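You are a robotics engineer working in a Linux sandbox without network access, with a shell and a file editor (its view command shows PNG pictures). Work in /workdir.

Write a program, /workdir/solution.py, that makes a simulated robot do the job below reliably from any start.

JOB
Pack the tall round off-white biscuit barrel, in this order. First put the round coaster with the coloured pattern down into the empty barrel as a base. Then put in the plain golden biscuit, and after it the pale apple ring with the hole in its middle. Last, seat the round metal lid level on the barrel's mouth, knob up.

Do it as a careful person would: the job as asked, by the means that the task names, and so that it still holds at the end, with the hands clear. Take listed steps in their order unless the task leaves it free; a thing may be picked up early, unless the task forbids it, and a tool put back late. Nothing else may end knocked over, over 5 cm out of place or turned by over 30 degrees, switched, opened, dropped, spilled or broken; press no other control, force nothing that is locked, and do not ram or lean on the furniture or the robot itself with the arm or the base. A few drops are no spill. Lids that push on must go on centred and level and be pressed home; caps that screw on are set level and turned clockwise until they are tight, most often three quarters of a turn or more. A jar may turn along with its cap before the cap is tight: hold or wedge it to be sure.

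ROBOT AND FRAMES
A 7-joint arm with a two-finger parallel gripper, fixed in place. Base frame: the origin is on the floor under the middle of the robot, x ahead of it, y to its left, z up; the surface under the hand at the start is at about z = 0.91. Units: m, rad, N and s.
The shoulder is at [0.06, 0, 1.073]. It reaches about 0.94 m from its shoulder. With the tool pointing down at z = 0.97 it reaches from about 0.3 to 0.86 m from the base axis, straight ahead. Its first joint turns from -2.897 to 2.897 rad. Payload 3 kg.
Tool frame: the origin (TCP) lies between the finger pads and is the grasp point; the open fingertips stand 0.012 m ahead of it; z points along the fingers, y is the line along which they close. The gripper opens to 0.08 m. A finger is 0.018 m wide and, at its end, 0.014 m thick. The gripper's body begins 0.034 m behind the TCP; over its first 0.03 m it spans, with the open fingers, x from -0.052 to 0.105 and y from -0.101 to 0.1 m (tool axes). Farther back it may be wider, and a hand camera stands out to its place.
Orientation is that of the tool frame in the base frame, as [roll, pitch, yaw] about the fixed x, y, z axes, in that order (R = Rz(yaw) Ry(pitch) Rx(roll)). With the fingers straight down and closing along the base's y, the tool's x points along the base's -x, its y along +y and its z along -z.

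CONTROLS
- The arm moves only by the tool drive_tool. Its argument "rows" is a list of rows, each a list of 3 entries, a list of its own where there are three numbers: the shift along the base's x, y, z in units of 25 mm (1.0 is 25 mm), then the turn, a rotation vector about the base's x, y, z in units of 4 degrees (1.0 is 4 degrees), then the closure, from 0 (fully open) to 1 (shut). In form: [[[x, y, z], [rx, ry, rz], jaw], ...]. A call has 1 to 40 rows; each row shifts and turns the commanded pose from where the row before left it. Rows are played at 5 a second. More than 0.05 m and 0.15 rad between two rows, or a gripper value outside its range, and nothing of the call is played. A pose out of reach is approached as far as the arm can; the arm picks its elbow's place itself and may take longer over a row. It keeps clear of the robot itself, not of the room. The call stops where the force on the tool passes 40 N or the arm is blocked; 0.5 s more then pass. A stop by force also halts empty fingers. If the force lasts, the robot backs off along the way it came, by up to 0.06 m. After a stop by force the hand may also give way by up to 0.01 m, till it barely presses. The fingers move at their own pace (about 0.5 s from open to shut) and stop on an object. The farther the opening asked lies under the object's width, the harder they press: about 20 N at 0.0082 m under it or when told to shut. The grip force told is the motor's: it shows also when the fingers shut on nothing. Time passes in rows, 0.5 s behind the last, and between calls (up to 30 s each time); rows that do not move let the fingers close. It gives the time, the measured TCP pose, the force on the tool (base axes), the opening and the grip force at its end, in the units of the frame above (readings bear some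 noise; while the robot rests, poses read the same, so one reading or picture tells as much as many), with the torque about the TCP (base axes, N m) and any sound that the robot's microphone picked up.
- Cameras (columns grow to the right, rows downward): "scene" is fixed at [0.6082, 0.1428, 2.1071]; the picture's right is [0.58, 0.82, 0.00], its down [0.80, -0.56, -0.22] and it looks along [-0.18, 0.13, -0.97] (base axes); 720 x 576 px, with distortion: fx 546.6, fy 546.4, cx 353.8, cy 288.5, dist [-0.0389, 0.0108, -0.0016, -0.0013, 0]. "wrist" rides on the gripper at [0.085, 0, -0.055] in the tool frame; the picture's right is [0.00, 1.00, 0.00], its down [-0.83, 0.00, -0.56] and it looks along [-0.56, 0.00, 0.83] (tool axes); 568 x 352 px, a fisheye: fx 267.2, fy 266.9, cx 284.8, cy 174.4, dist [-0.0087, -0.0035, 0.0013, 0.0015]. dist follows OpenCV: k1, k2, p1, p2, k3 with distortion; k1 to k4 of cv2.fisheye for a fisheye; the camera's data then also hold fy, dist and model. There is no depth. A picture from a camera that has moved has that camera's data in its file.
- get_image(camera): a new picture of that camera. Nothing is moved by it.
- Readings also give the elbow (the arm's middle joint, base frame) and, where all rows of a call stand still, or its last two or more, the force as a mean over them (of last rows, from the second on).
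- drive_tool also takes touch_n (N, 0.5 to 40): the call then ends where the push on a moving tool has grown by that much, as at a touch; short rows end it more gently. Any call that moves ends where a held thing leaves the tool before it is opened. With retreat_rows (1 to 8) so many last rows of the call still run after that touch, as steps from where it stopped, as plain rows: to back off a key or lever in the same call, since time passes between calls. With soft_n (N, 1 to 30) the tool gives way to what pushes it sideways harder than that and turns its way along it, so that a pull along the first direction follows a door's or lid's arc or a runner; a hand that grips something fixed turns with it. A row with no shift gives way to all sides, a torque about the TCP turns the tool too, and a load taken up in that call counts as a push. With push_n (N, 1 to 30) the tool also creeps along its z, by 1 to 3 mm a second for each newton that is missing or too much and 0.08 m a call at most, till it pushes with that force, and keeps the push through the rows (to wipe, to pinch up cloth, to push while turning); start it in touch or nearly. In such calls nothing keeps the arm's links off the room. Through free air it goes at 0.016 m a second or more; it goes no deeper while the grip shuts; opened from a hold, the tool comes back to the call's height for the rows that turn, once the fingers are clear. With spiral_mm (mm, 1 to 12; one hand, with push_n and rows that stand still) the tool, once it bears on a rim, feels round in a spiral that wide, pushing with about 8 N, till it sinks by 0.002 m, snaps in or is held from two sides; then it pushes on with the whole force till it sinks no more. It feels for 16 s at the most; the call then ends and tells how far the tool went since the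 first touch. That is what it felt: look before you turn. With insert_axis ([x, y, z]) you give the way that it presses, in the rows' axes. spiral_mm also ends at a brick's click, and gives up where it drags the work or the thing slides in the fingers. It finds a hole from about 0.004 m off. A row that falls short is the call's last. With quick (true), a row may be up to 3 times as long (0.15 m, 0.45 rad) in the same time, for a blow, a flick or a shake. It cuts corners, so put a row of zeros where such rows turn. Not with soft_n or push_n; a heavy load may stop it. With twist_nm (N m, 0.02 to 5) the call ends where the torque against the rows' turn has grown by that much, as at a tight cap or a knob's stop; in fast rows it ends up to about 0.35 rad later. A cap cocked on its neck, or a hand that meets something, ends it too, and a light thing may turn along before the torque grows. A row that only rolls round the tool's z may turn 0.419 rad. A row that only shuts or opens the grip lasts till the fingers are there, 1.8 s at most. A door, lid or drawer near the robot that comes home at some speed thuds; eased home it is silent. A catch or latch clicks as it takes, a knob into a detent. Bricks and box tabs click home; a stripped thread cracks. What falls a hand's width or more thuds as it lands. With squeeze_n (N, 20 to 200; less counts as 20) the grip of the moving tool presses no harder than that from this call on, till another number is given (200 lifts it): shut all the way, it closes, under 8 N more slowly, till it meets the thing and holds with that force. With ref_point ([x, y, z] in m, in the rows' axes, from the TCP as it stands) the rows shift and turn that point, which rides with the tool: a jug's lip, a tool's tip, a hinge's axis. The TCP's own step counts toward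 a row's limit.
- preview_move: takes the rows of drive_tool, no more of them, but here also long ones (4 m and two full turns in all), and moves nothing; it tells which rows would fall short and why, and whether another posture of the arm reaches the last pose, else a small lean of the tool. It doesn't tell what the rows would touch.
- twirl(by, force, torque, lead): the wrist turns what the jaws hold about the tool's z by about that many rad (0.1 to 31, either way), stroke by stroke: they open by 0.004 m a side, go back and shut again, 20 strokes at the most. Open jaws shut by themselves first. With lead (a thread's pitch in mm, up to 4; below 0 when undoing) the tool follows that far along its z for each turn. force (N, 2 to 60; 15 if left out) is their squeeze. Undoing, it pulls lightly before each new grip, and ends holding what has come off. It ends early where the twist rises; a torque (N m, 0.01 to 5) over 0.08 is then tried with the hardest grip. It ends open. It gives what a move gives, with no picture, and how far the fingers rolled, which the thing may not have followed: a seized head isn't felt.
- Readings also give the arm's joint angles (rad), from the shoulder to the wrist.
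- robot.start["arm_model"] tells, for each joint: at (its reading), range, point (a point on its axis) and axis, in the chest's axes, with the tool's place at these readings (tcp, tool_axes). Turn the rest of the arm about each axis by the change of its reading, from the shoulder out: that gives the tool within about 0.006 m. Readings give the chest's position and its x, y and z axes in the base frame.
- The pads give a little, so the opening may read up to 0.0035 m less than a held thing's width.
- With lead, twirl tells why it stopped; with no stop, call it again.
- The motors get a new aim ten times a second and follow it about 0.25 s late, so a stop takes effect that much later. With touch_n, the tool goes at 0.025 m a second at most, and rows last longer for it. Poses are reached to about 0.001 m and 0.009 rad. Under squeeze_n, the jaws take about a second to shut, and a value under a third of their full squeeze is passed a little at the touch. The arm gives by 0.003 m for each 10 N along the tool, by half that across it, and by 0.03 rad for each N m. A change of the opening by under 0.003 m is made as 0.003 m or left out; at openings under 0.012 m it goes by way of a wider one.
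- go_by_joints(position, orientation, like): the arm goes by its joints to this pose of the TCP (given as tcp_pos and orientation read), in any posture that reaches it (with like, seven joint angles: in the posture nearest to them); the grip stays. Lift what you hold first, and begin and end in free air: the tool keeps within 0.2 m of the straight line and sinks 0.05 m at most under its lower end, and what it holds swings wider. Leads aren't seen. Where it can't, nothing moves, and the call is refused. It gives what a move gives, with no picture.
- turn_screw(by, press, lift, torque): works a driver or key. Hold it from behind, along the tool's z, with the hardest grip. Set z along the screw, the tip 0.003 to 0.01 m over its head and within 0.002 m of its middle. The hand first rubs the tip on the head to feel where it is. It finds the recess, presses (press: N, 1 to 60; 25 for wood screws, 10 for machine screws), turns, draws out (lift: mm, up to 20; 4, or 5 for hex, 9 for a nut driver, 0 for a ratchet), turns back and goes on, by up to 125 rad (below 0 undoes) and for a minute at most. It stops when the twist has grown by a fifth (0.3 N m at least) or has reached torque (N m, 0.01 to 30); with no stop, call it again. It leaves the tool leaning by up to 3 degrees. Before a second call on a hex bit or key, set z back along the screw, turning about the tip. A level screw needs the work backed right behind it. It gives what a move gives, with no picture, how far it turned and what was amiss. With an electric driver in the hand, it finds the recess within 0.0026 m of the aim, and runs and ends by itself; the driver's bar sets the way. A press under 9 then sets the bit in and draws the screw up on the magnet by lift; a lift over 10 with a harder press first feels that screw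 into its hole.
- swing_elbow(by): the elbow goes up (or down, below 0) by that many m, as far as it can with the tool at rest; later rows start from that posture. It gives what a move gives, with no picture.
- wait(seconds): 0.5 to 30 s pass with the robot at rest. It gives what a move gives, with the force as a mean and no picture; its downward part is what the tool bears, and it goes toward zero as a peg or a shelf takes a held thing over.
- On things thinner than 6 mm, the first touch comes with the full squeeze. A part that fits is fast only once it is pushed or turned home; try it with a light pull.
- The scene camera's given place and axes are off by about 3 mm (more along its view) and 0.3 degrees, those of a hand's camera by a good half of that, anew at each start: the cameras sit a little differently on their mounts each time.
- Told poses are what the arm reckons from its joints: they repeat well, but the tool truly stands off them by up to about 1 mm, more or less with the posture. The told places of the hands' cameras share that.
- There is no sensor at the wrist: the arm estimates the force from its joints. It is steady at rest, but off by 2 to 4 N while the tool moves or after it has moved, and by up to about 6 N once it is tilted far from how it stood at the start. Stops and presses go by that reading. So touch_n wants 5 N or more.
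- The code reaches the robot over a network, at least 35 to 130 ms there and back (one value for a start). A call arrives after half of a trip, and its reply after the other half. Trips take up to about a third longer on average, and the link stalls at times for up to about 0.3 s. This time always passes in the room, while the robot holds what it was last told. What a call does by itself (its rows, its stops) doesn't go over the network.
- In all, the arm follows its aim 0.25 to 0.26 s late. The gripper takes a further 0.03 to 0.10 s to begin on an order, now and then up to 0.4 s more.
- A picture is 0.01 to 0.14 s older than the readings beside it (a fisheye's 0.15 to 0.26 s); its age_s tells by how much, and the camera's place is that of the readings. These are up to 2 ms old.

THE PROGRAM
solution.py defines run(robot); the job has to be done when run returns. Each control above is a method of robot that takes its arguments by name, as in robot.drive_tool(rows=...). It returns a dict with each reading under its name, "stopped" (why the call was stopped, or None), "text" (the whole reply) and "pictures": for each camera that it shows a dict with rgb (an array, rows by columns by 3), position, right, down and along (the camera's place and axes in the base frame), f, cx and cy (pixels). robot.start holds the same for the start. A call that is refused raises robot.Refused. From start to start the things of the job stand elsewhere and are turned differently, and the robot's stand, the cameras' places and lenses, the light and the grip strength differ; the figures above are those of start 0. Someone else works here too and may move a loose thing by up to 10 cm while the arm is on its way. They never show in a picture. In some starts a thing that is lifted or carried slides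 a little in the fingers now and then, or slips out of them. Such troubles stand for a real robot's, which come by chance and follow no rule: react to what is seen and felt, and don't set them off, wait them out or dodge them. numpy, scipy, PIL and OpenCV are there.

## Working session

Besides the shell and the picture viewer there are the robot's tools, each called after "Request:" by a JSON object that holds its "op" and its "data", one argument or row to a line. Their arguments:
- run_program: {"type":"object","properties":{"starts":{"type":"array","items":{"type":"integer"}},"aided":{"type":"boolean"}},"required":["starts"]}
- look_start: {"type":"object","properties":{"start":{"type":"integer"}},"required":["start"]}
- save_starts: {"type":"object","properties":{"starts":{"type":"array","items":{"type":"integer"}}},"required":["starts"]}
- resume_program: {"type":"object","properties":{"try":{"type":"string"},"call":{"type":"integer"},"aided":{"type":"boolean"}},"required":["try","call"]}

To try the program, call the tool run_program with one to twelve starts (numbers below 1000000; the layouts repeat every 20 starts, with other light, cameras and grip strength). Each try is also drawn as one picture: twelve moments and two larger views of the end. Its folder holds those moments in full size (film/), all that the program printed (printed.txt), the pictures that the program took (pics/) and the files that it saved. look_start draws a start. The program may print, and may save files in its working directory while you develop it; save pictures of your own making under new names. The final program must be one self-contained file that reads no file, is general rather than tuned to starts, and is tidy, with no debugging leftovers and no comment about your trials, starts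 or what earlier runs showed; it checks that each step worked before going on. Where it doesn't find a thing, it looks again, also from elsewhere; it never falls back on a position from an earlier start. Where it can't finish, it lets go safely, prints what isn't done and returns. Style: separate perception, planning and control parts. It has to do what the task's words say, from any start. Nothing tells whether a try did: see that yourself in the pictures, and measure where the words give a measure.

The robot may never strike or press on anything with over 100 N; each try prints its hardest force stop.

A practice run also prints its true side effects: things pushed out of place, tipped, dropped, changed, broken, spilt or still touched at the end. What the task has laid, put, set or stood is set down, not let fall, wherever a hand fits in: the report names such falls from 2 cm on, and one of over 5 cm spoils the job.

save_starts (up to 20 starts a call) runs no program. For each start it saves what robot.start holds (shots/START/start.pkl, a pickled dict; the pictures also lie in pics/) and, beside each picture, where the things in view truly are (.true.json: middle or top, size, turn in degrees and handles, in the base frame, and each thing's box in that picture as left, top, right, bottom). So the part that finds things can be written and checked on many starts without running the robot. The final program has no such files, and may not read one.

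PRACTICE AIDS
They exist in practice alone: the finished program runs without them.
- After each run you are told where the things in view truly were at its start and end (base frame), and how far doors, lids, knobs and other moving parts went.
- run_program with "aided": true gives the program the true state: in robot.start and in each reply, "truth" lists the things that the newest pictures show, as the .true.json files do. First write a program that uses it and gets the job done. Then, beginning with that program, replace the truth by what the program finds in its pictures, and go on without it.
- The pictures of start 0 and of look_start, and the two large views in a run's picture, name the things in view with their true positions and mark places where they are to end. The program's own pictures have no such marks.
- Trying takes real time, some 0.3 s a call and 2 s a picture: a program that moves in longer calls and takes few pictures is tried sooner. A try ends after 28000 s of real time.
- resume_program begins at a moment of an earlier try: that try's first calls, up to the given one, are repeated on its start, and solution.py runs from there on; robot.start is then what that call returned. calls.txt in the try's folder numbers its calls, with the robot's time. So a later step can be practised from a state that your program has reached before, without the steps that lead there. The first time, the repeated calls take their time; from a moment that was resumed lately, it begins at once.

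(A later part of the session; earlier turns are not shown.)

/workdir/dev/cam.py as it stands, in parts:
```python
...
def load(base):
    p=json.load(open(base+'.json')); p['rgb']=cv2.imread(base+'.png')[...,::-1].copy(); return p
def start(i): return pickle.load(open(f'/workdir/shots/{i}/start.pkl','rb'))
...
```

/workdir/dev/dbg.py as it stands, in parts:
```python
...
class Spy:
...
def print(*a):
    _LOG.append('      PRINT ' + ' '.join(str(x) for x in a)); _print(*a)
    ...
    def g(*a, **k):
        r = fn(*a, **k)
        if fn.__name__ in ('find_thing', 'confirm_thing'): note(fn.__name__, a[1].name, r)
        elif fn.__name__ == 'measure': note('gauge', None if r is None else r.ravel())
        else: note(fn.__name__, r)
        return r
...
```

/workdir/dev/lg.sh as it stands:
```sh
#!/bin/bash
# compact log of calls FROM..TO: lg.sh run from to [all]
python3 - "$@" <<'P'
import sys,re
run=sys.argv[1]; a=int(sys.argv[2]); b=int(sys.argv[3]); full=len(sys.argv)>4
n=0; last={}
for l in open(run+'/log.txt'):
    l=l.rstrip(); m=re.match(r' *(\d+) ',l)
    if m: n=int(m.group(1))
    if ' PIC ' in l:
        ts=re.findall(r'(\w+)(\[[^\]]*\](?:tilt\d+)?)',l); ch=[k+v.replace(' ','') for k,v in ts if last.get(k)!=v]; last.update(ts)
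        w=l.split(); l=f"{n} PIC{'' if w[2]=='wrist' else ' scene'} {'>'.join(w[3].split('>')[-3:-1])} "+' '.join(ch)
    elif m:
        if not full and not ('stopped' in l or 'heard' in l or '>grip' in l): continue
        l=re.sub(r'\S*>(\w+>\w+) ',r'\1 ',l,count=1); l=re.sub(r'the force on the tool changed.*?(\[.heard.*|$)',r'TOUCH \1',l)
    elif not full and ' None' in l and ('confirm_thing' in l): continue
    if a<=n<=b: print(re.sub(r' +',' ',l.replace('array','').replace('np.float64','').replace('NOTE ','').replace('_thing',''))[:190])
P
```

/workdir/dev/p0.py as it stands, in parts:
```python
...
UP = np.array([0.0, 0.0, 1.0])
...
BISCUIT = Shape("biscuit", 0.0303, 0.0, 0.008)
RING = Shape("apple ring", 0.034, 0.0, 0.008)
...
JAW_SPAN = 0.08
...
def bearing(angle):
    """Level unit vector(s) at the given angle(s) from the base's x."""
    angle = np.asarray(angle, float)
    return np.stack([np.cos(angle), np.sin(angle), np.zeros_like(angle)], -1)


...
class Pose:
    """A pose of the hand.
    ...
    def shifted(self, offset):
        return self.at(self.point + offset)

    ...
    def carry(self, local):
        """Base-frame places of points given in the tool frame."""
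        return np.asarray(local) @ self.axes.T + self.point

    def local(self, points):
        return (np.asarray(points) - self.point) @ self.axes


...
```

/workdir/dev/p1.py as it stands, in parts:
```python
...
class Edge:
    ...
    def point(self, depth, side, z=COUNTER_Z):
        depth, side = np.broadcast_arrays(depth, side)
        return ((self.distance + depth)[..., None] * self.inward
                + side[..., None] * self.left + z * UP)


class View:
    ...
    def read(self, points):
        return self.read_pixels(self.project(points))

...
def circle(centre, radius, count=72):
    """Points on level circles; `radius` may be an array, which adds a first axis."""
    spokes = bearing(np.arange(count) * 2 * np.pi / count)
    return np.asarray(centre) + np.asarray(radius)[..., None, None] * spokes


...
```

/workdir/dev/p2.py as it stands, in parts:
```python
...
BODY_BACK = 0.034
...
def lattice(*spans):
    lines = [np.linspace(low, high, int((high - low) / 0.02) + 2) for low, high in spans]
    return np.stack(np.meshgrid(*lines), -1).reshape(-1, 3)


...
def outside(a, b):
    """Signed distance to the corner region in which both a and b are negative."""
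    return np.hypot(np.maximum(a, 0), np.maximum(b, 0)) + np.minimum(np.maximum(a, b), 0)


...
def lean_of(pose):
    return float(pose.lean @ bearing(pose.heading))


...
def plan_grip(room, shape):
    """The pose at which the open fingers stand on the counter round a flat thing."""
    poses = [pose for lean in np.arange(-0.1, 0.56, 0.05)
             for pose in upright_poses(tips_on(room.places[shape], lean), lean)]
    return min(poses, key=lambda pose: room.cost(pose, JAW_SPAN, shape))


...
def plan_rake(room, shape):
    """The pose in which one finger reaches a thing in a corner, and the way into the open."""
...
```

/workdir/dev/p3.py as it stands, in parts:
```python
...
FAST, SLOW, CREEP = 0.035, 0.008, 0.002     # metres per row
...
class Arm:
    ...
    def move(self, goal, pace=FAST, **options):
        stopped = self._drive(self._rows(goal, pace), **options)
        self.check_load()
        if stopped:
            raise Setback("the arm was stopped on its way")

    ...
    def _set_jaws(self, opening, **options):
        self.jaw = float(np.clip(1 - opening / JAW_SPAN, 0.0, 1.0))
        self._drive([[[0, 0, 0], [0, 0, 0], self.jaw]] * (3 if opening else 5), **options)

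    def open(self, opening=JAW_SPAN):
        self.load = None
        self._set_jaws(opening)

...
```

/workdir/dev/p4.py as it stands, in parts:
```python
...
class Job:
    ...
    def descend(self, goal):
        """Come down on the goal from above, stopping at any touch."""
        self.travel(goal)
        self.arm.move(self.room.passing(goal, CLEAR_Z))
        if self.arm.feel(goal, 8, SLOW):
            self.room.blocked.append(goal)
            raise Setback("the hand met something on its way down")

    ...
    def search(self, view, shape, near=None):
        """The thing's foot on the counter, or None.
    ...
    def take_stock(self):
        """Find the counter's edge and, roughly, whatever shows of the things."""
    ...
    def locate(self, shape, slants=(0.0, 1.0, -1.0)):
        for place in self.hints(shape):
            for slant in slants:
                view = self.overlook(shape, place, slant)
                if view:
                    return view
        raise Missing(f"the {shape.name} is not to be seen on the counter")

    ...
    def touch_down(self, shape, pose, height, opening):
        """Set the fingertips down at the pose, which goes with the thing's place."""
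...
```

```bash
cd /workdir; bash dev/lg.sh runs/022_start17 5 200 all | grep -v -e 'travel>move' -e 'confirm lid' -e 'confirm apple' -e 'confirm barrel' -e 'find lid' -e 'find apple' | cut -c1-170 | head -70
```

```text
5 PIC read_floor>centre_over_barrel 
8 PIC locate>overlook 
 find biscuit [0.2387 0.8114 0.91 ]
 plan_grip Pose(point=([0.2387, 0.8114, 0.9239]), heading=(1.284742446437543), lean=([0.0705, 0.2398, 0. ]))
 plan_rake (Pose(point=([0.2854, 0.7735, 0.9308]), heading=(1.0989153536235248), lean=([0.0455, 0.0891, 0. ])), ([ 0.017 , -0.0575, 0. ]))
 11 [118] descend>move p=[0.2746, 0.7351, 1.1045] F=[1.8, -0.2, 0.0] w=0.0798 g=0.0
 12 [125] descend>feel {'touch_n': 8} p=[0.2824, 0.7675, 0.972] F=[2.6, -1.9, 2.0] w=0.0798 g=0.1 stopped in row 20: TOUCH 
 PRINT Setback: the hand met something on its way down.
16 PIC locate>overlook 
 find biscuit [0.2383 0.8107 0.91 ]
 plan_grip Pose(point=([0.2383, 0.8107, 0.9239]), heading=(1.2848513209784342), lean=([0.0705, 0.2398, 0. ]))
 plan_rake (Pose(point=([0.2089, 0.7621, 0.9308]), heading=(2.3207457702564653), lean=([-0.0682, 0.0732, 0. ])), ([ 0.017 , -0.0575, 0. ]))
 19 [136] descend>move p=[0.2058, 0.7424, 1.1059] F=[1.5, 0.2, -0.6] w=0.0798 g=0.1
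 20 [144] descend>feel {'touch_n': 8} p=[0.2092, 0.7625, 0.9565] F=[1.6, 2.3, 0.7] w=0.0798 g=0.2 stopped in row 20: TOUCH 
 PRINT Setback: the hand met something on its way down.
24 PIC locate>overlook 
 find biscuit [0.2386 0.8103 0.91 ]
 plan_grip Pose(point=([0.2386, 0.8103, 0.9241]), heading=(1.2844538854930427), lean=([0.0847, 0.2878, 0. ]))
 plan_rake (Pose(point=([0.2755, 0.7593, 0.93 ]), heading=(0.7495413170572357), lean=([0., 0., 0.])), ([ 0.017 , -0.0575, 0. ]))
 27 [156] descend>move p=[0.2613, 0.7115, 1.1059] F=[-0.4, 0.0, 3.5] w=0.0798 g=0.0
 28 [163] descend>feel {'touch_n': 8} p=[0.2747, 0.7534, 0.9716] F=[1.0, -0.5, 3.2] w=0.0798 g=0.1 stopped in row 20: TOUCH 
 PRINT Setback: the hand met something on its way down.
32 PIC locate>overlook 
 find biscuit [0.2385 0.8106 0.91 ]
 plan_grip Pose(point=([0.2385, 0.8106, 0.9241]), heading=(1.2846122955100254), lean=([0.0847, 0.2878, 0. ]))
 plan_rake (Pose(point=([0.2264, 0.7484, 0.93 ]), heading=(2.8477876388931236), lean=([-0., 0., 0.])), ([ 0.0052, -0.0598, 0. ]))
 35 [175] descend>move p=[0.2195, 0.7192, 1.1051] F=[1.0, 0.0, 2.1] w=0.0798 g=0.0
 36 [182] descend>feel {'touch_n': 8} p=[0.2253, 0.7492, 0.9465] F=[1.4, 1.6, 1.1] w=0.0798 g=0.1
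37 PIC touch_down>recheck 
 confirm biscuit [0.2346 0.809 0.91 ]
 38 [183] touch_down>move p=[0.2228, 0.7475, 0.9381] F=[2.6, 0.5, 2.1] w=0.0798 g=0.0
 39 [186] touch_down>feel {'touch_n': 5} p=[0.2232, 0.7477, 0.9313] F=[1.8, -1.9, 0.7] w=0.0797 g=0.0 stopped in row 13: TOUCH 
40 PIC touch_down>recheck biscuit[0.239,0.808,0.914]
 confirm biscuit [0.235 0.8097 0.91 ]
 41 [188] slide>move {'push_n': 6} p=[0.229, 0.6875, 0.931] F=[-0.6, 2.1, 7.3] w=0.08 g=0.5
 42 [190] slide>move p=[0.228, 0.6873, 0.9492] F=[0.0, 0.1, 0.6] w=0.0798 g=0.1
46 PIC locate>overlook biscuit[0.245,0.753,0.914]
 find biscuit [0.2449 0.7562 0.91 ]
 plan_grip Pose(point=([0.2449, 0.7562, 0.9241]), heading=(1.781164147758357), lean=([-0.0626, 0.2934, 0. ]))
 plan_rake (Pose(point=([0.206 , 0.7225, 0.93 ]), heading=(1.9431679384916438), lean=([-0., 0., 0.])), ([ 0.017 , -0.0575, 0. ]))
 49 [204] descend>move p=[0.2057, 0.7221, 1.1051] F=[1.2, -1.5, 0.6] w=0.0798 g=0.0
 50 [211] descend>feel {'touch_n': 8} p=[0.2059, 0.7231, 0.947] F=[2.5, -0.7, 0.5] w=0.0798 g=0.1
51 PIC touch_down>recheck 
 confirm biscuit [0.2429 0.7572 0.91 ]
 52 [212] touch_down>move p=[0.2042, 0.7226, 0.9381] F=[3.4, -2.7, 0.7] w=0.0798 g=0.1
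 53 [215] touch_down>feel {'touch_n': 5} p=[0.2043, 0.7239, 0.9313] F=[2.2, -1.7, 0.5] w=0.0797 g=0.1 stopped in row 13: TOUCH 
54 PIC touch_down>recheck biscuit[0.245,0.754,0.914]
 confirm biscuit [0.2439 0.7582 0.91 ]
 55 [217] slide>move {'push_n': 6} p=[0.2205, 0.6665, 0.9267] F=[1.3, -0.6, 0.4] w=0.0798 g=0.1 ['heard: crash']
 56 [218] slide>move p=[0.2205, 0.6661, 0.9464] F=[1.1, 0.7, -0.4] w=0.0798 g=0.1
60 PIC locate>overlook biscuit[0.356,11.243,-59.996]
 find biscuit [0.2575 0.7159 0.91 ]
 plan_grip Pose(point=([0.2575, 0.7159, 0.922 ]), heading=(1.5745911530449157), lean=([-0., 0., 0.]))
 63 [228] descend>move p=[0.2579, 0.7159, 1.1056] F=[1.0, -1.2, 2.3] w=0.0798 g=0.0
 64 [235] descend>feel {'touch_n': 8} p=[0.2577, 0.716, 0.9467] F=[0.0, -0.4, 1.0] w=0.0798 g=0.0
65 PIC touch_down>recheck 
 confirm biscuit [0.2566 0.7162 0.91 ]
 66 [236] touch_down>move p=[0.2566, 0.7155, 0.9384] F=[0.4, 0.6, 0.8] w=0.0798 g=0.0
 67 [241] touch_down>feel {'touch_n': 5} p=[0.2567, 0.7163, 0.9234] F=[1.0, -0.7, 0.3] w=0.0797 g=0.2 stopped in row 20: TOUCH 
68 PIC touch_down>recheck 
 confirm biscuit [0.2564 0.717 0.91 ]
 69 [242] take_from_above>move p=[0.2565, 0.7164, 0.9242] F=[1.1, 0.1, -0.9] w=0.0798 g=0.0
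 70 [244] grip>_set_jaws {'squeeze_n': 20} p=[0.2565, 0.7163, 0.9243] F=[1.2, 0.5, -0.3] w=0.0679 g=0.0
 71 [245] grip>_set_jaws {'squeeze_n': 20} p=[0.2565, 0.7163, 0.9243] F=[1.2, 0.5, -0.2] w=0.0647 g=0.0
 72 [246] grip>_set_jaws {'squeeze_n': 20} p=[0.2565, 0.7163, 0.9243] F=[1.2, 0.4, -0.3] w=0.0617 g=0.0
 73 [247] grip>_set_jaws {'squeeze_n': 20} p=[0.2565, 0.7163, 0.9243] F=[1.2, 0.5, -0.2] w=0.0588 g=0.1
 74 [248] grip>_set_jaws {'squeeze_n': 20} p=[0.2565, 0.7163, 0.9243] F=[1.2, 0.5, -0.3] w=0.0549 g=0.0
 75 [249] grip>_set_jaws {'squeeze_n': 20} p=[0.2565, 0.7164, 0.9243] F=[0.6, 0.4, -0.7] w=0.0517 g=0.0
 76 [251] open>_set_jaws p=[0.2565, 0.7163, 0.9243] F=[0.8, 0.6, -0.2] w=0.0798 g=0.0
 PRINT Setback: the jaws did not get hold of the biscuit.
```

```bash
cd /workdir/dev; cat > t28.py <<'E'
exec(open('rp.py').read())
import re
def sd(P,T):
    b=outside(np.hypot(*(P[:,:2]-T['bowl']['centre'][:2]).T)-.075,P[:,2]-1.006)
    t=T['bread tin']; a=np.radians(t['yaw']); d=P[:,:2]-t['centre'][:2]
    return b,outside(outside(abs(d@[np.cos(a),np.sin(a)])-.136+.02,abs(d@[-np.sin(a),np.cos(a)])-.089+.02)-.02,P[:,2]-1.018)
T={}
for m in pickle.load(open('/workdir/runs/022_start17/meta.pkl','rb')): T.update(m['truth'])
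B=np.vstack([lattice((-0.035, 0.035), (-0.101, 0.101), (-0.145, -BODY_BACK)),lattice((-0.052, 0.105), (-0.04, 0.04), (-0.11, -BODY_BACK))])
for p,h,l in (((0.2824,0.7675,0.972),1.0989,.1),((0.2092,0.7625,0.9565),2.3207,.1),((0.2747,0.7534,0.9716),.7495,0),((0.2232,0.7477,0.9313),2.8478,0)):
    pose=Pose(np.array(p),h,l*bearing(h))
    for name,d in zip(('bowl','tin'),sd(pose.carry(B),T)): print(p,name,round(1000*d.min()),B[d.argmin()])
    rim=circle(np.r_[T['bowl']['centre'][:2],1.006],.075,72); L=pose.local(rim); k=np.argsort(np.hypot(L[:,0]*2,L[:,1]))[:1]; print('   rim near',L[np.argsort(np.linalg.norm(L[:,:2]-np.clip(L[:,:2],[-.035,-.1],[.035,.1]),axis=1))[0]])
E
python3 t28.py
cat > x4.py <<'E'

def run(robot):
    spy=Spy(robot); job=Job(spy); arm=job.arm
    try:
        job.take_stock(); job.locate(BISCUIT); room=job.room
        p,way=plan_rake(room,BISCUIT)
        job.touch_down(BISCUIT,p,0.0,JAW_SPAN)
        p0=arm.pose; f0=np.array(spy.wait(seconds=0.5)['force']); out=[]
        for k in range(1,30):
            r=spy.drive_tool(rows=[[[0,0,-0.02],[0,0,0],0]]+[[[0,0,0],[0,0,0],0]]*3)
            out.append('%.1f:%.1f(%.1f)'%(k*.5,r['force'][2]-f0[2],1000*(p0.point[2]-r['tcp_pos'][2])))
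            if 'crash' in r['text'] or r['stopped']: break
        print('touch z',p0.point[2],'lean',lean_of(p),' '.join(out[::2]+out[-2:]),'crash' in r['text'])
    except Setback as s: print(s)
    finally:
        open('log.txt', 'w').write('\n'.join(_LOG) + '\n'); pickle.dump(_META, open('meta.pkl', 'wb'))
E
cat p0.py p1.py p2.py p3.py p4.py dbg.py x4.py > ../solution.py
```

```text
(0.2824, 0.7675, 0.972) bowl -2 [ 0.018  0.101 -0.034]
(0.2824, 0.7675, 0.972) tin 22 [-0.052  0.04  -0.034]
   rim near [ 0.018  0.098 -0.036]
(0.2092, 0.7625, 0.9565) bowl -10 [-0.052 -0.024 -0.034]
(0.2092, 0.7625, 0.9565) tin -1 [-0.035 -0.101 -0.034]
   rim near [-0.041 -0.023 -0.046]
(0.2747, 0.7534, 0.9716) bowl 0 [-0.018  0.101 -0.034]
(0.2747, 0.7534, 0.9716) tin 22 [-0.035  0.083 -0.034]
   rim near [ 0.025  0.088 -0.034]
(0.2232, 0.7477, 0.9313) bowl -7 [-0.052 -0.04  -0.053]
(0.2232, 0.7477, 0.9313) tin 12 [ 0.018 -0.101 -0.071]
   rim near [-0.031 -0.099 -0.075]
```

Request:
{"op": "run_program", "data": {
  "starts": [8,14,17,7],
  "aided": true
}}

```text
start 8: the program ran to its end; ended at 24 s after 13 calls; force stops 0; side effects: biscuit broken; picture: runs/023_start8/film.png
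truly, at the start (base frame, m): coaster middle [0.371, 0.45, 0.913], turned 111.0 degrees; biscuit barrel middle [0.498, 0.58, 1.0], turned 149.0 degrees; biscuit middle [0.292, 0.542, 0.914], turned -107.0 degrees; apple ring middle [0.534, 0.363, 0.914], turned 69.0 degrees; biscuit barrel lid middle [0.718, 0.192, 0.934], turned -50.0 degrees
truly, at the end (base frame, m): coaster middle [0.371, 0.45, 0.913], turned 111.0 degrees; biscuit barrel middle [0.498, 0.58, 1.0], turned 149.0 degrees; biscuit middle [0.318, 11.208, -59.996], turned -107.0 degrees; apple ring middle [0.534, 0.363, 0.914], turned 69.0 degrees; biscuit barrel lid middle [0.718, 0.192, 0.934], turned -50.0 degrees; bowl middle [0.113, 0.82, 0.958], turned 45.0 degrees; bread tin middle [0.361, 0.884, 0.957], turned -10.0 degrees; bread tin lid middle [0.361, 0.884, 1.007], turned -10.0 degrees; corner cupboard door middle [0.138, 0.653, 0.511], turned to 0.0 degrees (shut 0.0, open 82.0)
truly, parts that move: corner cupboard door turns from 0 (shut) to 82 (open) degrees: 0 at the start, 0 to 0 on the way, 0 at the end
touch z 0.9301 lean 0.0 0.5:0.1(-0.2) 0.5:0.1(-0.2) 1.0:0.6(0.5) True

start 14: the program ran to its end; ended at 59 s after 40 calls; force stops 0; side effects: biscuit broken; picture: runs/023_start14/film.png
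truly, at the start (base frame, m): coaster middle [0.593, 0.195, 0.913], turned 28.0 degrees; biscuit barrel middle [0.745, -0.029, 1.0], turned -117.0 degrees; biscuit middle [0.591, 0.027, 0.914], turned 165.0 degrees; apple ring middle [0.604, -0.226, 0.914], turned -12.0 degrees; biscuit barrel lid middle [0.659, -0.532, 0.934], turned 47.0 degrees
truly, at the end (base frame, m): coaster middle [0.593, 0.195, 0.913], turned 28.0 degrees; biscuit barrel middle [0.745, -0.029, 1.0], turned -117.0 degrees; biscuit middle [8.15, 7.6, -59.996], turned 165.0 degrees; apple ring middle [0.604, -0.226, 0.914], turned -12.0 degrees; biscuit barrel lid middle [0.659, -0.532, 0.934], turned 47.0 degrees; top alcove drawer middle [0.744, -0.338, 0.781], slid to 0.0 (shut 0.0, open 0.4); bread tin middle [0.88, 0.27, 0.957], turned -55.0 degrees; bread tin lid middle [0.88, 0.27, 1.007], turned -55.0 degrees; bowl middle [0.66, 0.4, 0.958], turned 0.0 degrees; screw-top storage jar middle [1.0, -0.035, 0.984], turned -90.0 degrees; screw-top storage jar middle [1.0, 0.07, 0.984], turned -90.0 degrees; screw-top storage jar middle [1.0, -0.14, 0.984], turned -90.0 degrees
truly, parts that move: top alcove drawer slides from 0 (shut) to 400 (open) mm: 0 at the start, 0 to 0 on the way, 0 at the end
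touch z 0.93 lean 0.0 0.5:0.2(0.2) 1.5:0.3(0.8) 2.5:0.8(2.1) 3.5:1.5(4.0) 4.5:1.7(4.9) 5.5:2.1(5.9) 6.5:2.7(7.0) 7.5:3.1(7.8) 8.5:5.4(7.8) 9.5:7.6(7.8) 10.5:9.7(7.8) 11.5:11.9(7.8) 12.5:13.9(7.8) 13.5:15.9(7.8) 14.5:18.2(7.8) 14.0:15.9(7.8) 14.5:18.2(7.8) False

start 17: the program ran to its end; ended at 37 s after 21 calls; force stops 1, the hardest at 40 N; side effects: biscuit broken; picture: runs/023_start17/film.png
truly, at the start (base frame, m): coaster middle [0.331, 0.679, 0.913], turned -125.0 degrees; biscuit barrel middle [0.451, 0.555, 1.0], turned -115.0 degrees; biscuit middle [0.244, 0.75, 0.914], turned -66.0 degrees; apple ring middle [0.596, 0.371, 0.914], turned -57.0 degrees; biscuit barrel lid middle [0.715, 0.288, 0.934], turned -39.0 degrees
truly, at the end (base frame, m): coaster middle [0.331, 0.679, 0.913], turned -125.0 degrees; biscuit barrel middle [0.451, 0.555, 1.0], turned -115.0 degrees; biscuit middle [0.356, 11.243, -59.996], turned -66.0 degrees; apple ring middle [0.596, 0.371, 0.914], turned -57.0 degrees; biscuit barrel lid middle [0.715, 0.288, 0.934], turned -39.0 degrees; bowl middle [0.149, 0.856, 0.958], turned 45.0 degrees; bread tin middle [0.396, 0.919, 0.957], turned -10.0 degrees; bread tin lid middle [0.396, 0.919, 1.007], turned -10.0 degrees; corner cupboard door middle [0.174, 0.688, 0.511], turned to 0.0 degrees (shut 0.0, open 82.0)
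truly, parts that move: corner cupboard door turns from 0 (shut) to 82 (open) degrees: 0 at the start, 0 to 0 on the way, 0 at the end
touch z 0.9314 lean 0.0 0.5:1.9(0.0) 1.5:3.5(0.1) 2.5:2.3(0.1) 3.5:3.3(0.2) 4.5:6.4(0.7) 4.5:6.4(0.7) 5.0:-3.1(8.0) True

start 7: the program ran to its end; ended at 60 s after 40 calls; force stops 0; side effects: biscuit broken; bit~0/0 is still touched; picture: runs/023_start7/film.png
truly, at the start (base frame, m): coaster middle [0.359, 0.521, 0.913], turned -144.0 degrees; biscuit barrel middle [0.616, 0.373, 1.0], turned -42.0 degrees; biscuit middle [0.286, 0.592, 0.914], turned -49.0 degrees; apple ring middle [0.441, 0.437, 0.914], turned -35.0 degrees; biscuit barrel lid middle [0.9, 0.095, 0.934], turned 104.0 degrees
truly, at the end (base frame, m): coaster middle [0.359, 0.521, 0.913], turned -144.0 degrees; biscuit barrel middle [0.616, 0.373, 1.0], turned -42.0 degrees; biscuit middle [0.424, 11.172, -59.996], turned -49.0 degrees; apple ring middle [0.441, 0.437, 0.914], turned -35.0 degrees; biscuit barrel lid middle [0.9, 0.095, 0.934], turned 104.0 degrees; bowl middle [0.219, 0.785, 0.958], turned 45.0 degrees; bread tin middle [0.467, 0.849, 0.957], turned -10.0 degrees; bread tin lid middle [0.467, 0.849, 1.007], turned -10.0 degrees; cookery book middle [0.253, 0.97, 1.032], turned 45.0 degrees; cookery book middle [0.304, 0.983, 1.02], turned 45.0 degrees; spotted tray middle [0.137, 0.938, 1.055], turned 45.0 degrees; cookery book middle [0.231, 0.986, 1.045], turned 45.0 degrees; corner cupboard door middle [0.244, 0.618, 0.511], turned to 0.0 degrees (shut 0.0, open 82.0)
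truly, parts that move: corner cupboard door turns from 0 (shut) to 82 (open) degrees: 0 at the start, 0 to 0 on the way, 0 at the end
touch z 0.9299 lean 0.0 0.5:2.3(0.2) 1.5:5.3(0.3) 2.5:4.2(0.3) 3.5:5.5(0.5) 4.5:9.3(0.9) 5.5:11.1(1.1) 6.5:11.4(0.9) 7.5:12.1(1.0) 8.5:14.0(1.1) 9.5:15.5(1.1) 10.5:17.3(1.2) 11.5:18.9(1.3) 12.5:20.7(1.4) 13.5:22.4(1.4) 14.5:23.7(1.5) 14.0:22.3(1.4) 14.5:23.7(1.5) False
```

```bash
cd /workdir; for s in 8 14 17 7; do grep -m1 crash runs/023_start$s/log.txt | cut -c1-110; done; grep -h -B1 -A0 'PIC.*drop_in' /dev/null; python3 - <<'E'
import glob,re
for r in sorted(glob.glob('/workdir/runs/019*')+glob.glob('/workdir/runs/020*')):
    L=open(r+'/log.txt').read(); g=re.findall(r'>grip>_set_jaws.* w=([\d.]+) g=([\d.]+)',L)
    print(r[-11:],'full',g[0][1],[(w,f) for w,f in g if .055<float(w)<.072 and float(f)>.6])
E
cd dev; cat > x4.py <<'E'

def run(robot):
    spy=Spy(robot); job=Job(spy); arm=job.arm; out=[]
    try:
        job.take_stock(); job.locate(BISCUIT); room=job.room
        if int(robot.start['tcp_pos'][0]*1e4)%2==0 or MODE=='grip':
            pass
        if MODE=='grip':
            job.touch_down(BISCUIT,plan_grip(room,BISCUIT),BISCUIT.high,JAW_SPAN); arm.move(arm.pose.shifted(0.0015*UP))
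            arm._set_jaws(0.066,squeeze_n=200)
            for o in np.arange(0.061,0.05,-0.0005):
                r=spy.drive_tool(rows=[[[0,0,0],[0,0,0],1-(o+.004)/.08]]*2+[[[0,0,0],[0,0,0],1-o/.08]]*4)
                out.append('%.1f/%.1f:%.1f'%(o*1e3,r['width']*1e3,r['gripper_force']))
                if 'crash' in r['text']: break
        else:
            p,way=plan_rake(room,BISCUIT)
            job.descend(p.shifted(0.012*UP)); arm.move(p.shifted(0.003*UP),CREEP); f0=np.array(spy.wait(seconds=0.5)['force'])
            for k in range(1,24):
                r=spy.drive_tool(rows=[[[0,0,-0.02],[0,0,0],0]]+[[[0,0,0],[0,0,0],0]]*3)
                out.append('%.1f:%.1f(%.1f)'%(3-k*.5,r['force'][2]-f0[2],1000*(r['tcp_pos'][2]-p.point[2])))
                if 'crash' in r['text'] or r['stopped']: break
        print(' '.join(out),'crash' in r['text'])
    except Setback as s: print(s)
    finally:
        open('log.txt', 'w').write('\n'.join(_LOG) + '\n'); pickle.dump(_META, open('meta.pkl', 'wb'))
E
(cat p0.py p1.py p2.py p3.py p4.py dbg.py x4.py; echo "MODE='grip'") > ../solution.py
```

```text
 13 [24] _run_module_as_main>_run_code  p=[0.2387, 0.5701, 0.9296] F=[-0.5, 1.1, 0.6] w=0.0799 g=0.1  ['heard:
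 11 [20] _run_module_as_main>_run_code {'seconds': 0.5} p=[0.5947, -0.0038, 0.9296] F=[-0.7, -0.4, 0.6] w=0.08
 21 [37] _run_module_as_main>_run_code  p=[0.1996, 0.7118, 0.9234] F=[1.2, 0.0, 1.9] w=0.08 g=0.2 stopped in r
  9 [19] _run_module_as_main>_run_code>touch_down>feel {'touch_n': 5} p=[0.3476, 0.5889, 0.9299] F=[0.6, 0.8, 
019_start10 full 34.8 [('0.061', '1.7'), ('0.0605', '11.7'), ('0.0636', '2.9'), ('0.0641', '9.6')]
019_start13 full 40.8 [('0.0617', '2.1'), ('0.0607', '17.0'), ('0.069', '1.7'), ('0.067', '6.5')]
019_start14 full 42.3 [('0.061', '13.0'), ('0.0661', '5.1'), ('0.064', '7.5')]
019_start15 full 21.9 [('0.061', '8.6'), ('0.0694', '1.1'), ('0.0674', '5.0')]
019_start17 full 26.3 []
019_start18 full 27.1 [('0.0608', '8.0'), ('0.0692', '1.3'), ('0.0673', '5.0')]
/019_start8 full 23.2 [('0.0605', '10.3'), ('0.0663', '1.6'), ('0.0643', '7.0')]
/019_start9 full 30.9 [('0.0613', '0.7'), ('0.0605', '13.3'), ('0.0691', '1.7'), ('0.067', '8.2')]
/020_start0 full 20.2 [('0.0612', '6.4'), ('0.0633', '14.8')]
/020_start1 full 33.0 [('0.0616', '2.0'), ('0.0608', '11.1'), ('0.0661', '1.6'), ('0.0642', '6.8')]
020_start11 full 31.7 [('0.0605', '13.3'), ('0.0651', '4.0'), ('0.064', '8.9')]
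020_start12 full 33.0 [('0.0604', '12.3'), ('0.0663', '5.4')]
020_start16 full 37.8 [('0.0608', '11.5'), ('0.0648', '5.5')]
020_start19 full 36.8 [('0.0614', '2.6'), ('0.0607', '11.2'), ('0.066', '1.5'), ('0.064', '6.8')]
/020_start2 full 34.0 [('0.0614', '1.3'), ('0.0608', '8.3'), ('0.0667', '3.1'), ('0.0645', '9.1')]
/020_start3 full 40.6 [('0.0612', '3.2'), ('0.0609', '10.5'), ('0.0666', '3.9'), ('0.0643', '11.8')]
/020_start5 full 40.8 [('0.0612', '1.4'), ('0.0603', '16.7'), ('0.0691', '1.0'), ('0.0626', '27.7'), ('0.0662', '1.2'), ('0.0641', '7.0')]
/020_start6 full 31.8 [('0.0614', '1.6'), ('0.0608', '11.4'), ('0.0644', '5.9')]
```

Request:
{"op": "run_program", "data": {
  "starts": [5,3,10,7],
  "aided": true
}}

```text
start 5: the program ran to its end; ended at 27 s after 14 calls; force stops 0; side effects: biscuit broken; picture: runs/024_start5/film.png
truly, at the start (base frame, m): coaster middle [0.301, 0.557, 0.913], turned 148.0 degrees; biscuit barrel middle [0.501, 0.49, 1.0], turned -84.0 degrees; biscuit middle [0.238, 0.65, 0.914], turned -46.0 degrees; apple ring middle [0.528, 0.283, 0.914], turned -90.0 degrees; biscuit barrel lid middle [0.772, 0.154, 0.934], turned -155.0 degrees
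truly, at the end (base frame, m): coaster middle [0.301, 0.557, 0.913], turned 148.0 degrees; biscuit barrel middle [0.501, 0.49, 1.0], turned -84.0 degrees; biscuit middle [0.356, 11.172, -59.996], turned -46.0 degrees; apple ring middle [0.528, 0.283, 0.914], turned -90.0 degrees; biscuit barrel lid middle [0.772, 0.154, 0.934], turned -155.0 degrees; bowl middle [0.149, 0.785, 0.958], turned 45.0 degrees; bread tin middle [0.396, 0.848, 0.957], turned -10.0 degrees; bread tin lid middle [0.396, 0.848, 1.007], turned -10.0 degrees; cookery book middle [0.183, 0.97, 1.032], turned 45.0 degrees; cookery book middle [0.234, 0.983, 1.02], turned 45.0 degrees; spotted tray middle [0.067, 0.938, 1.055], turned 45.0 degrees; cookery book middle [0.16, 0.986, 1.045], turned 45.0 degrees; corner cupboard door middle [0.174, 0.618, 0.511], turned to 0.0 degrees (shut 0.0, open 82.0)
truly, parts that move: corner cupboard door turns from 0 (shut) to 82 (open) degrees: 0 at the start, 0 to 0 on the way, 0 at the end
61.0/61.0:9.7 60.5/61.0:0.1 True

start 3: the program ran to its end; ended at 44 s after 23 calls; force stops 0; side effects: biscuit broken; picture: runs/024_start3/film.png
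truly, at the start (base frame, m): coaster middle [0.303, 0.54, 0.913], turned -138.0 degrees; biscuit barrel middle [0.468, 0.482, 1.0], turned -21.0 degrees; biscuit middle [0.198, 0.653, 0.914], turned 26.0 degrees; apple ring middle [0.643, 0.342, 0.914], turned 163.0 degrees; biscuit barrel lid middle [0.702, 0.158, 0.934], turned -108.0 degrees
truly, at the end (base frame, m): coaster middle [0.303, 0.54, 0.913], turned -138.0 degrees; biscuit barrel middle [0.468, 0.482, 1.0], turned -21.0 degrees; biscuit middle [0.354, 11.172, -59.996], turned 26.0 degrees; apple ring middle [0.643, 0.342, 0.914], turned 163.0 degrees; biscuit barrel lid middle [0.702, 0.158, 0.934], turned -108.0 degrees; bowl middle [0.148, 0.785, 0.958], turned 45.0 degrees; bread tin middle [0.396, 0.849, 0.957], turned -10.0 degrees; bread tin lid middle [0.396, 0.849, 1.007], turned -10.0 degrees; cookery book middle [0.182, 0.97, 1.032], turned 45.0 degrees; spotted tray middle [0.066, 0.938, 1.055], turned 45.0 degrees; cookery book middle [0.233, 0.983, 1.02], turned 45.0 degrees; cookery book middle [0.16, 0.986, 1.045], turned 45.0 degrees; corner cupboard door middle [0.173, 0.618, 0.511], turned to 0.0 degrees (shut 0.0, open 82.0)
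truly, parts that move: corner cupboard door turns from 0 (shut) to 82 (open) degrees: 0 at the start, 0 to 0 on the way, 0 at the end
61.0/61.5:2.2 60.5/61.2:3.4 60.0/61.2:4.0 59.5/60.9:7.4 59.0/60.9:8.5 58.5/60.9:7.8 58.0/60.9:11.2 57.5/60.5:16.3 57.0/60.5:16.4 56.5/60.5:20.5 56.0/55.1:0.0 True

start 10: the program ran to its end; ended at 49 s after 23 calls; force stops 0; side effects: biscuit broken; picture: runs/024_start10/film.png
truly, at the start (base frame, m): coaster middle [0.333, 0.443, 0.913], turned 59.0 degrees; biscuit barrel middle [0.492, 0.515, 1.0], turned -118.0 degrees; biscuit middle [0.161, 0.564, 0.914], turned 139.0 degrees; apple ring middle [0.459, 0.278, 0.914], turned -2.0 degrees; biscuit barrel lid middle [0.638, 0.191, 0.934], turned -116.0 degrees
truly, at the end (base frame, m): coaster middle [0.333, 0.443, 0.913], turned 59.0 degrees; biscuit barrel middle [0.492, 0.515, 1.0], turned -118.0 degrees; biscuit middle [0.318, 11.137, -59.996], turned 139.0 degrees; apple ring middle [0.459, 0.278, 0.914], turned -2.0 degrees; biscuit barrel lid middle [0.638, 0.191, 0.934], turned -116.0 degrees; bowl middle [0.113, 0.75, 0.958], turned 45.0 degrees; bread tin middle [0.361, 0.813, 0.957], turned -10.0 degrees; bread tin lid middle [0.361, 0.813, 1.007], turned -10.0 degrees; spotted tray middle [0.031, 0.902, 1.055], turned 45.0 degrees; cookery book middle [0.147, 0.935, 1.032], turned 45.0 degrees; cookery book middle [0.198, 0.948, 1.02], turned 45.0 degrees; cookery book middle [0.124, 0.95, 1.045], turned 45.0 degrees; corner cupboard door middle [0.138, 0.582, 0.511], turned to 0.0 degrees (shut 0.0, open 82.0)
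truly, parts that move: corner cupboard door turns from 0 (shut) to 82 (open) degrees: 0 at the start, 0 to 0 on the way, 0 at the end
61.0/61.3:0.5 60.5/61.0:2.9 60.0/60.8:3.5 59.5/60.8:7.3 59.0/60.8:7.6 58.5/60.5:10.4 58.0/60.5:10.6 57.5/60.5:13.1 57.0/60.2:17.5 56.5/60.2:17.0 56.0/56.3:0.1 True

start 7: the program ran to its end; ended at 46 s after 23 calls; force stops 0; side effects: biscuit broken; picture: runs/024_start7/film.png
truly, at the start (base frame, m): coaster middle [0.359, 0.521, 0.913], turned -144.0 degrees; biscuit barrel middle [0.616, 0.373, 1.0], turned -42.0 degrees; biscuit middle [0.286, 0.592, 0.914], turned -49.0 degrees; apple ring middle [0.441, 0.437, 0.914], turned -35.0 degrees; biscuit barrel lid middle [0.9, 0.095, 0.934], turned 104.0 degrees
truly, at the end (base frame, m): coaster middle [0.359, 0.521, 0.913], turned -144.0 degrees; biscuit barrel middle [0.616, 0.373, 1.0], turned -42.0 degrees; biscuit middle [0.424, 11.172, -59.996], turned -49.0 degrees; apple ring middle [0.441, 0.437, 0.914], turned -35.0 degrees; biscuit barrel lid middle [0.9, 0.095, 0.934], turned 104.0 degrees; bowl middle [0.219, 0.785, 0.958], turned 45.0 degrees; bread tin middle [0.467, 0.849, 0.957], turned -10.0 degrees; bread tin lid middle [0.467, 0.849, 1.007], turned -10.0 degrees; cookery book middle [0.253, 0.97, 1.032], turned 45.0 degrees; spotted tray middle [0.137, 0.938, 1.055], turned 45.0 degrees; cookery book middle [0.304, 0.983, 1.02], turned 45.0 degrees; cookery book middle [0.231, 0.986, 1.045], turned 45.0 degrees; corner cupboard door middle [0.244, 0.618, 0.511], turned to 0.0 degrees (shut 0.0, open 82.0)
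truly, parts that move: corner cupboard door turns from 0 (shut) to 82 (open) degrees: 0 at the start, 0 to 0 on the way, 0 at the end
61.0/61.1:1.0 60.5/61.1:3.2 60.0/61.1:3.6 59.5/60.7:4.2 59.0/60.7:6.9 58.5/60.4:11.2 58.0/60.4:10.3 57.5/60.4:14.8 57.0/60.4:18.4 56.5/60.4:18.5 56.0/56.4:0.0 True
```

```bash
cd /workdir; sed 's/_run_module_as_main>_run_code//' runs/024_start5/log.txt | grep -v NOTE | tail -6 | cut -c1-230; sed 's/_run_module_as_main>_run_code//' runs/024_start3/log.txt | grep -v NOTE | tail -14 | head -4 | cut -c1-200; bash dev/lg.sh runs/020_start5 50 66 | grep grip
```

```text
 10 PIC wrist >touch_down>recheck>look coaster[0.301, 0.557, 0.913] barrel[0.501, 0.49, 1.0] biscuit[0.238, 0.65, 0.914] ring[0.528, 0.283, 0.914] lid[0.772, 0.154, 0.934]
 11 [22] >move  p=[0.2383, 0.6516, 0.9239] F=[1.5, 0.1, -0.5] w=0.0799 g=0.0  
 12 [23] >_set_jaws {'squeeze_n': 200} p=[0.2384, 0.6516, 0.9239] F=[1.5, 0.1, -0.4] w=0.0661 g=0.0  
 13 [25]   p=[0.2384, 0.6516, 0.9239] F=[1.5, 0.1, -0.5] w=0.061 g=9.7  
 14 [27]   p=[0.2378, 0.6516, 0.9237] F=[0.9, -1.5, -0.6] w=0.061 g=0.1 stopped in row 6: the held thing left the tool; the commanded pose is now the measured one ['heard: crash']
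      PRINT 61.0/61.0:9.7 60.5/61.0:0.1 True
 11 [23] >move  p=[0.1973, 0.6546, 0.9238] F=[-1.5, -0.5, 0.5] w=0.0799 g=0.1  
 12 [24] >_set_jaws {'squeeze_n': 200} p=[0.1973, 0.6546, 0.9238] F=[-1.5, -0.5, 0.4] w=0.066 g=0.2  
 13 [26]   p=[0.1973, 0.6545, 0.9238] F=[-1.4, -0.6, 0.5] w=0.0615 g=2.2  
 14 [28]   p=[0.1973, 0.6545, 0.9238] F=[-1.4, -0.6, 0.5] w=0.0612 g=3.4  
 54 [95] grip>_set_jaws {'squeeze_n': 20} p=[0.2377, 0.6504, 0.9244] F=[0.3, 1.5, -1.0] w=0.068 g=0.0
 55 [96] grip>_set_jaws {'squeeze_n': 20} p=[0.2377, 0.6504, 0.9243] F=[0.3, 1.4, -1.0] w=0.0641 g=0.0
 56 [98] grip>_set_jaws {'squeeze_n': 20} p=[0.2377, 0.6504, 0.9243] F=[0.3, 1.5, -1.0] w=0.0612 g=1.4
 57 [99] grip>_set_jaws {'squeeze_n': 20} p=[0.2377, 0.6504, 0.9243] F=[0.3, 1.5, -0.9] w=0.0603 g=16.7
```

```bash
cd /workdir; for r in 020_start0 019_start13 020_start11 019_start14; do echo $r; grep 'grip>_set_jaws' runs/$r/log.txt | grep "'squeeze_n': 20}" | sed 's/.*\[\([0-9]*\)\] .* w=/\1s w=/' | tr '\n' '|' ; echo; done; grep -A3 'g=14.8' runs/020_start0/log.txt | sed 's/ \S*>\(\w*>\w*\) / \1 /' | cut -c1-140;  python3 - <<'E'
import glob,re
for r in sorted(glob.glob('/workdir/runs/019*')+glob.glob('/workdir/runs/020*')):
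    L=[l for l in open(r+'/log.txt') if ' w=' in l]; o=[]
    for a,b in zip(L,L[1:]):
        if "grip>_set_jaws {'squeeze_n': 20}" in a and 'grip>' not in b: o.append(re.search(r'w=\S+ g=\S+',a).group()+' -> '+re.search(r'w=\S+ g=\S+',b).group())
    print(r[-8:],' | '.join(o))
E
```

```text
020_start0
102s w=0.0678 g=0.0  |103s w=0.0648 g=0.1  |104s w=0.0618 g=0.1  |106s w=0.0612 g=6.4  |146s w=0.075 g=0.1  |147s w=0.072 g=0.1  |149s w=0.069 g=0.0  |150s w=0.0633 g=14.8 stopped in row 3: the held thing left the tool; the commanded pose is now the measured one |
019_start13
95s w=0.067 g=0.2  |96s w=0.064 g=0.0  |98s w=0.0617 g=2.1  |99s w=0.0607 g=17.0  |140s w=0.0746 g=0.0  |142s w=0.0716 g=0.2  |143s w=0.069 g=1.7  |144s w=0.067 g=6.5 stopped in row 3: the held thing left the tool; the commanded pose is now the measured one |
020_start11
126s w=0.0672 g=0.1  |127s w=0.0644 g=0.0  |128s w=0.0612 g=0.3  |129s w=0.0605 g=13.3  |171s w=0.0749 g=0.1  |172s w=0.0721 g=0.1  |174s w=0.0689 g=0.1  |175s w=0.0651 g=4.0  |176s w=0.064 g=8.9  |
019_start14
94s w=0.0676 g=0.1  |95s w=0.0648 g=0.1  |101s w=0.0619 g=0.6  |102s w=0.061 g=13.0  |141s w=0.0749 g=0.0  |142s w=0.0718 g=0.1  |143s w=0.069 g=0.1  |144s w=0.0661 g=5.1  |171s w=0.0749 g=0.1  |173s w=0.0718 g=0.1  |174s w=0.069 g=0.1  |175s w=0.064 g=7.5  |
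 88 [150] grip>_set_jaws {'squeeze_n': 20} p=[0.5573, 0.1721, 0.9242] F=[-0.5, -2.0, 1.9] w=0.0633 g=14.8 stopped in row 3: the held thing l
 89 [151] lift>move  p=[0.5567, 0.1718, 0.9543] F=[0.2, -1.4, 1.4] w=0.063 g=15.0  
 90 [153] travel>move  p=[0.557, 0.1717, 1.1319] F=[-2.9, -1.0, 2.3] w=0.063 g=14.2  
 91 [156] travel>move  p=[0.4477, 0.5151, 1.1327] F=[0.1, -1.7, 1.1] w=0.063 g=14.4  
_start10 w=0.0605 g=11.7 -> w=0.0605 g=11.9 | w=0.0641 g=9.6 -> w=0.0641 g=9.8
_start13 w=0.0607 g=17.0 -> w=0.0607 g=16.5 | w=0.067 g=6.5 -> w=0.067 g=6.6
_start14 w=0.061 g=13.0 -> w=0.061 g=12.5 | w=0.0661 g=5.1 -> w=0.0661 g=5.4 | w=0.064 g=7.5 -> w=0.064 g=7.0
_start15 w=0.061 g=8.6 -> w=0.061 g=8.7 | w=0.0674 g=5.0 -> w=0.0674 g=4.7
_start17 
_start18 w=0.0608 g=8.0 -> w=0.0608 g=7.8 | w=0.0673 g=5.0 -> w=0.0673 g=4.5
9_start8 w=0.0605 g=10.3 -> w=0.0605 g=9.6 | w=0.0643 g=7.0 -> w=0.0643 g=6.1
9_start9 w=0.0605 g=13.3 -> w=0.0605 g=13.5 | w=0.067 g=8.2 -> w=0.0669 g=7.7
0_start0 w=0.0612 g=6.4 -> w=0.0612 g=6.7 | w=0.0633 g=14.8 -> w=0.063 g=15.0
0_start1 w=0.0608 g=11.1 -> w=0.0608 g=10.5 | w=0.0642 g=6.8 -> w=0.0642 g=6.8
_start11 w=0.0605 g=13.3 -> w=0.0605 g=12.9 | w=0.064 g=8.9 -> w=0.064 g=8.4
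_start12 w=0.0604 g=12.3 -> w=0.0604 g=11.5 | w=0.0663 g=5.4 -> w=0.0663 g=6.0
_start16 w=0.0608 g=11.5 -> w=0.0608 g=11.4 | w=0.0648 g=5.5 -> w=0.0648 g=5.6
_start19 w=0.0607 g=11.2 -> w=0.0607 g=11.3 | w=0.064 g=6.8 -> w=0.064 g=7.1
0_start2 w=0.0608 g=8.3 -> w=0.0608 g=8.4 | w=0.0645 g=9.1 -> w=0.0645 g=9.6
0_start3 w=0.0609 g=10.5 -> w=0.0609 g=9.8 | w=0.0643 g=11.8 -> w=0.0643 g=11.6
0_start5 w=0.0603 g=16.7 -> w=0.0603 g=16.7 | w=0.0626 g=27.7 -> w=0.0661 g=0.1 | w=0.0641 g=7.0 -> w=0.0641 g=6.4
0_start6 w=0.0608 g=11.4 -> w=0.0608 g=10.5 | w=0.0644 g=5.9 -> w=0.0644 g=6.3
```

```bash
cd /workdir/dev; cat > x5.py <<'E'

def run(robot):
    spy=Spy(robot); job=Job(spy); arm=job.arm
    def go(o,n=3,**k):
        r=robot.drive_tool(rows=[[[0,0,0],[0,0,0],1-o/80]]*n,**k); return '%.1f/%.0f%s'%(r['width']*1e3,r['gripper_force'],'!' if r['stopped'] else '')
    try:
        job.take_stock(); job.locate(RING); room=job.room
        job.touch_down(RING,plan_grip(room,RING),RING.high,JAW_SPAN); arm.move(arm.pose.shifted(0.0015*UP))
        for name,seq,n in (('3.1 x3',(75,71.9,68.8,65.7),3),('3.1 x1',(75,71.9,68.8,65.7),1),('direct x3',(73,65.7),3),('4 x3',(73.7,69.7,65.7),3)):
            out=[]
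            for k in range(14):
                go(80)
                out.append([go(o,n,squeeze_n=20) for o in seq][-1])
            print(name,' '.join(out))
    except Setback as s: print(s)
    finally:
        open('log.txt', 'w').write('\n'.join(_LOG) + '\n'); pickle.dump(_META, open('meta.pkl', 'wb'))
E
cat p0.py p1.py p2.py p3.py p4.py dbg.py x5.py > ../solution.py
```

```text
(no output)
```

Request:
{"op": "run_program", "data": {
  "starts": [5,0],
  "aided": true
}}

```text
start 5: the program ran to its end; ended at 363 s after 249 calls; force stops 0; side effects: apple ring is still touched; picture: runs/025_start5/film.png
truly, at the start (base frame, m): coaster middle [0.301, 0.557, 0.913], turned 148.0 degrees; biscuit barrel middle [0.501, 0.49, 1.0], turned -84.0 degrees; biscuit middle [0.238, 0.65, 0.914], turned -46.0 degrees; apple ring middle [0.528, 0.283, 0.914], turned -90.0 degrees; biscuit barrel lid middle [0.772, 0.154, 0.934], turned -155.0 degrees
truly, at the end (base frame, m): coaster middle [0.301, 0.557, 0.913], turned 148.0 degrees; biscuit barrel middle [0.501, 0.49, 1.0], turned -84.0 degrees; biscuit middle [0.238, 0.65, 0.914], turned -46.0 degrees; apple ring middle [0.524, 0.28, 0.914], turned -80.0 degrees; biscuit barrel lid middle [0.772, 0.154, 0.934], turned -155.0 degrees; top alcove drawer middle [0.729, 0.323, 0.781], slid to 0.0 (shut 0.0, open 0.4); kettle middle [0.836, 0.501, 1.024], turned 155.0 degrees; kettle base middle [0.865, 0.487, 0.921], turned 155.0 degrees; toaster middle [0.946, 0.284, 0.997], turned 45.0 degrees; middle alcove drawer middle [0.713, 0.306, 0.539], slid to 0.0 (shut 0.0, open 0.4)
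truly, parts that move: kettle lid turns from 0 (shut) to 82 (open) degrees: -0 at the start, -0 to -0 on the way, -0 at the end; top alcove drawer slides from 0 (shut) to 400 (open) mm: 0 at the start, 0 to 0 on the way, 0 at the end; toaster lever slides from 0 (shut) to 70 (open) mm: -0 at the start, -0 to -0 on the way, -0 at the end; middle alcove drawer slides from 0 (shut) to 400 (open) mm: 0 at the start, 0 to 0 on the way, 0 at the end
3.1 x3 62.8/27! 66.4/7 62.8/28! 66.4/6 66.4/7 62.8/28! 61.0/21! 65.9/1 66.1/1 66.1/0 65.5/1 65.9/1 66.1/1 66.1/0
3.1 x1 66.1/1 65.5/0 65.9/1 65.9/1 66.1/0 66.1/0 66.1/1 66.1/0 65.5/0 65.9/1 65.9/1 66.1/0 66.1/0 66.1/0
direct x3 67.0/0 67.0/0 67.0/0 67.0/0 65.3/2 67.0/0 67.0/0 67.0/0 66.1/0 65.9/1 67.0/0 67.0/0 67.0/0 67.0/0
4 x3 66.1/1 66.1/1 66.1/1 66.1/1 66.1/0 66.1/1 66.1/1 66.2/0 66.2/1 66.2/0 66.2/1 66.2/0 66.2/1 66.2/1

start 0: the program ran to its end; ended at 14 s after 7 calls; force stops 0; side effects: none; picture: runs/025_start0/film.png
truly, at the start (base frame, m): coaster middle [0.263, 0.52, 0.913], turned 60.0 degrees; biscuit barrel middle [0.468, 0.468, 1.0], turned 36.0 degrees; biscuit middle [0.236, 0.652, 0.914], turned -120.0 degrees; apple ring middle [0.556, 0.173, 0.914], turned 19.0 degrees; biscuit barrel lid middle [0.728, 0.1, 0.934], turned 45.0 degrees
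truly, at the end (base frame, m): coaster middle [0.263, 0.52, 0.913], turned 60.0 degrees; biscuit barrel middle [0.468, 0.468, 1.0], turned 36.0 degrees; biscuit middle [0.236, 0.652, 0.914], turned -120.0 degrees; apple ring middle [0.607, 0.17, 0.914], turned 19.0 degrees; biscuit barrel lid middle [0.728, 0.1, 0.934], turned 45.0 degrees; top alcove drawer middle [0.694, 0.287, 0.781], slid to 0.0 (shut 0.0, open 0.4); toaster middle [0.911, 0.249, 0.997], turned 45.0 degrees; kettle middle [0.801, 0.465, 1.024], turned 155.0 degrees; toaster lever middle [0.932, 0.228, 1.031], slid to -0.0 (shut 0.0, open 0.07); kettle base middle [0.829, 0.452, 0.921], turned 155.0 degrees; middle alcove drawer middle [0.677, 0.271, 0.539], slid to 0.0 (shut 0.0, open 0.4)
truly, parts that move: kettle lid turns from 0 (shut) to 82 (open) degrees: -0 at the start, -0 to -0 on the way, -0 at the end; toaster lever slides from 0 (shut) to 70 (open) mm: -0 at the start, -0 to -0 on the way, -0 at the end; top alcove drawer slides from 0 (shut) to 400 (open) mm: 0 at the start, 0 to 0 on the way, 0 at the end; middle alcove drawer slides from 0 (shut) to 400 (open) mm: 0 at the start, 0 to 0 on the way, 0 at the end
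the apple ring is no longer where it was
```

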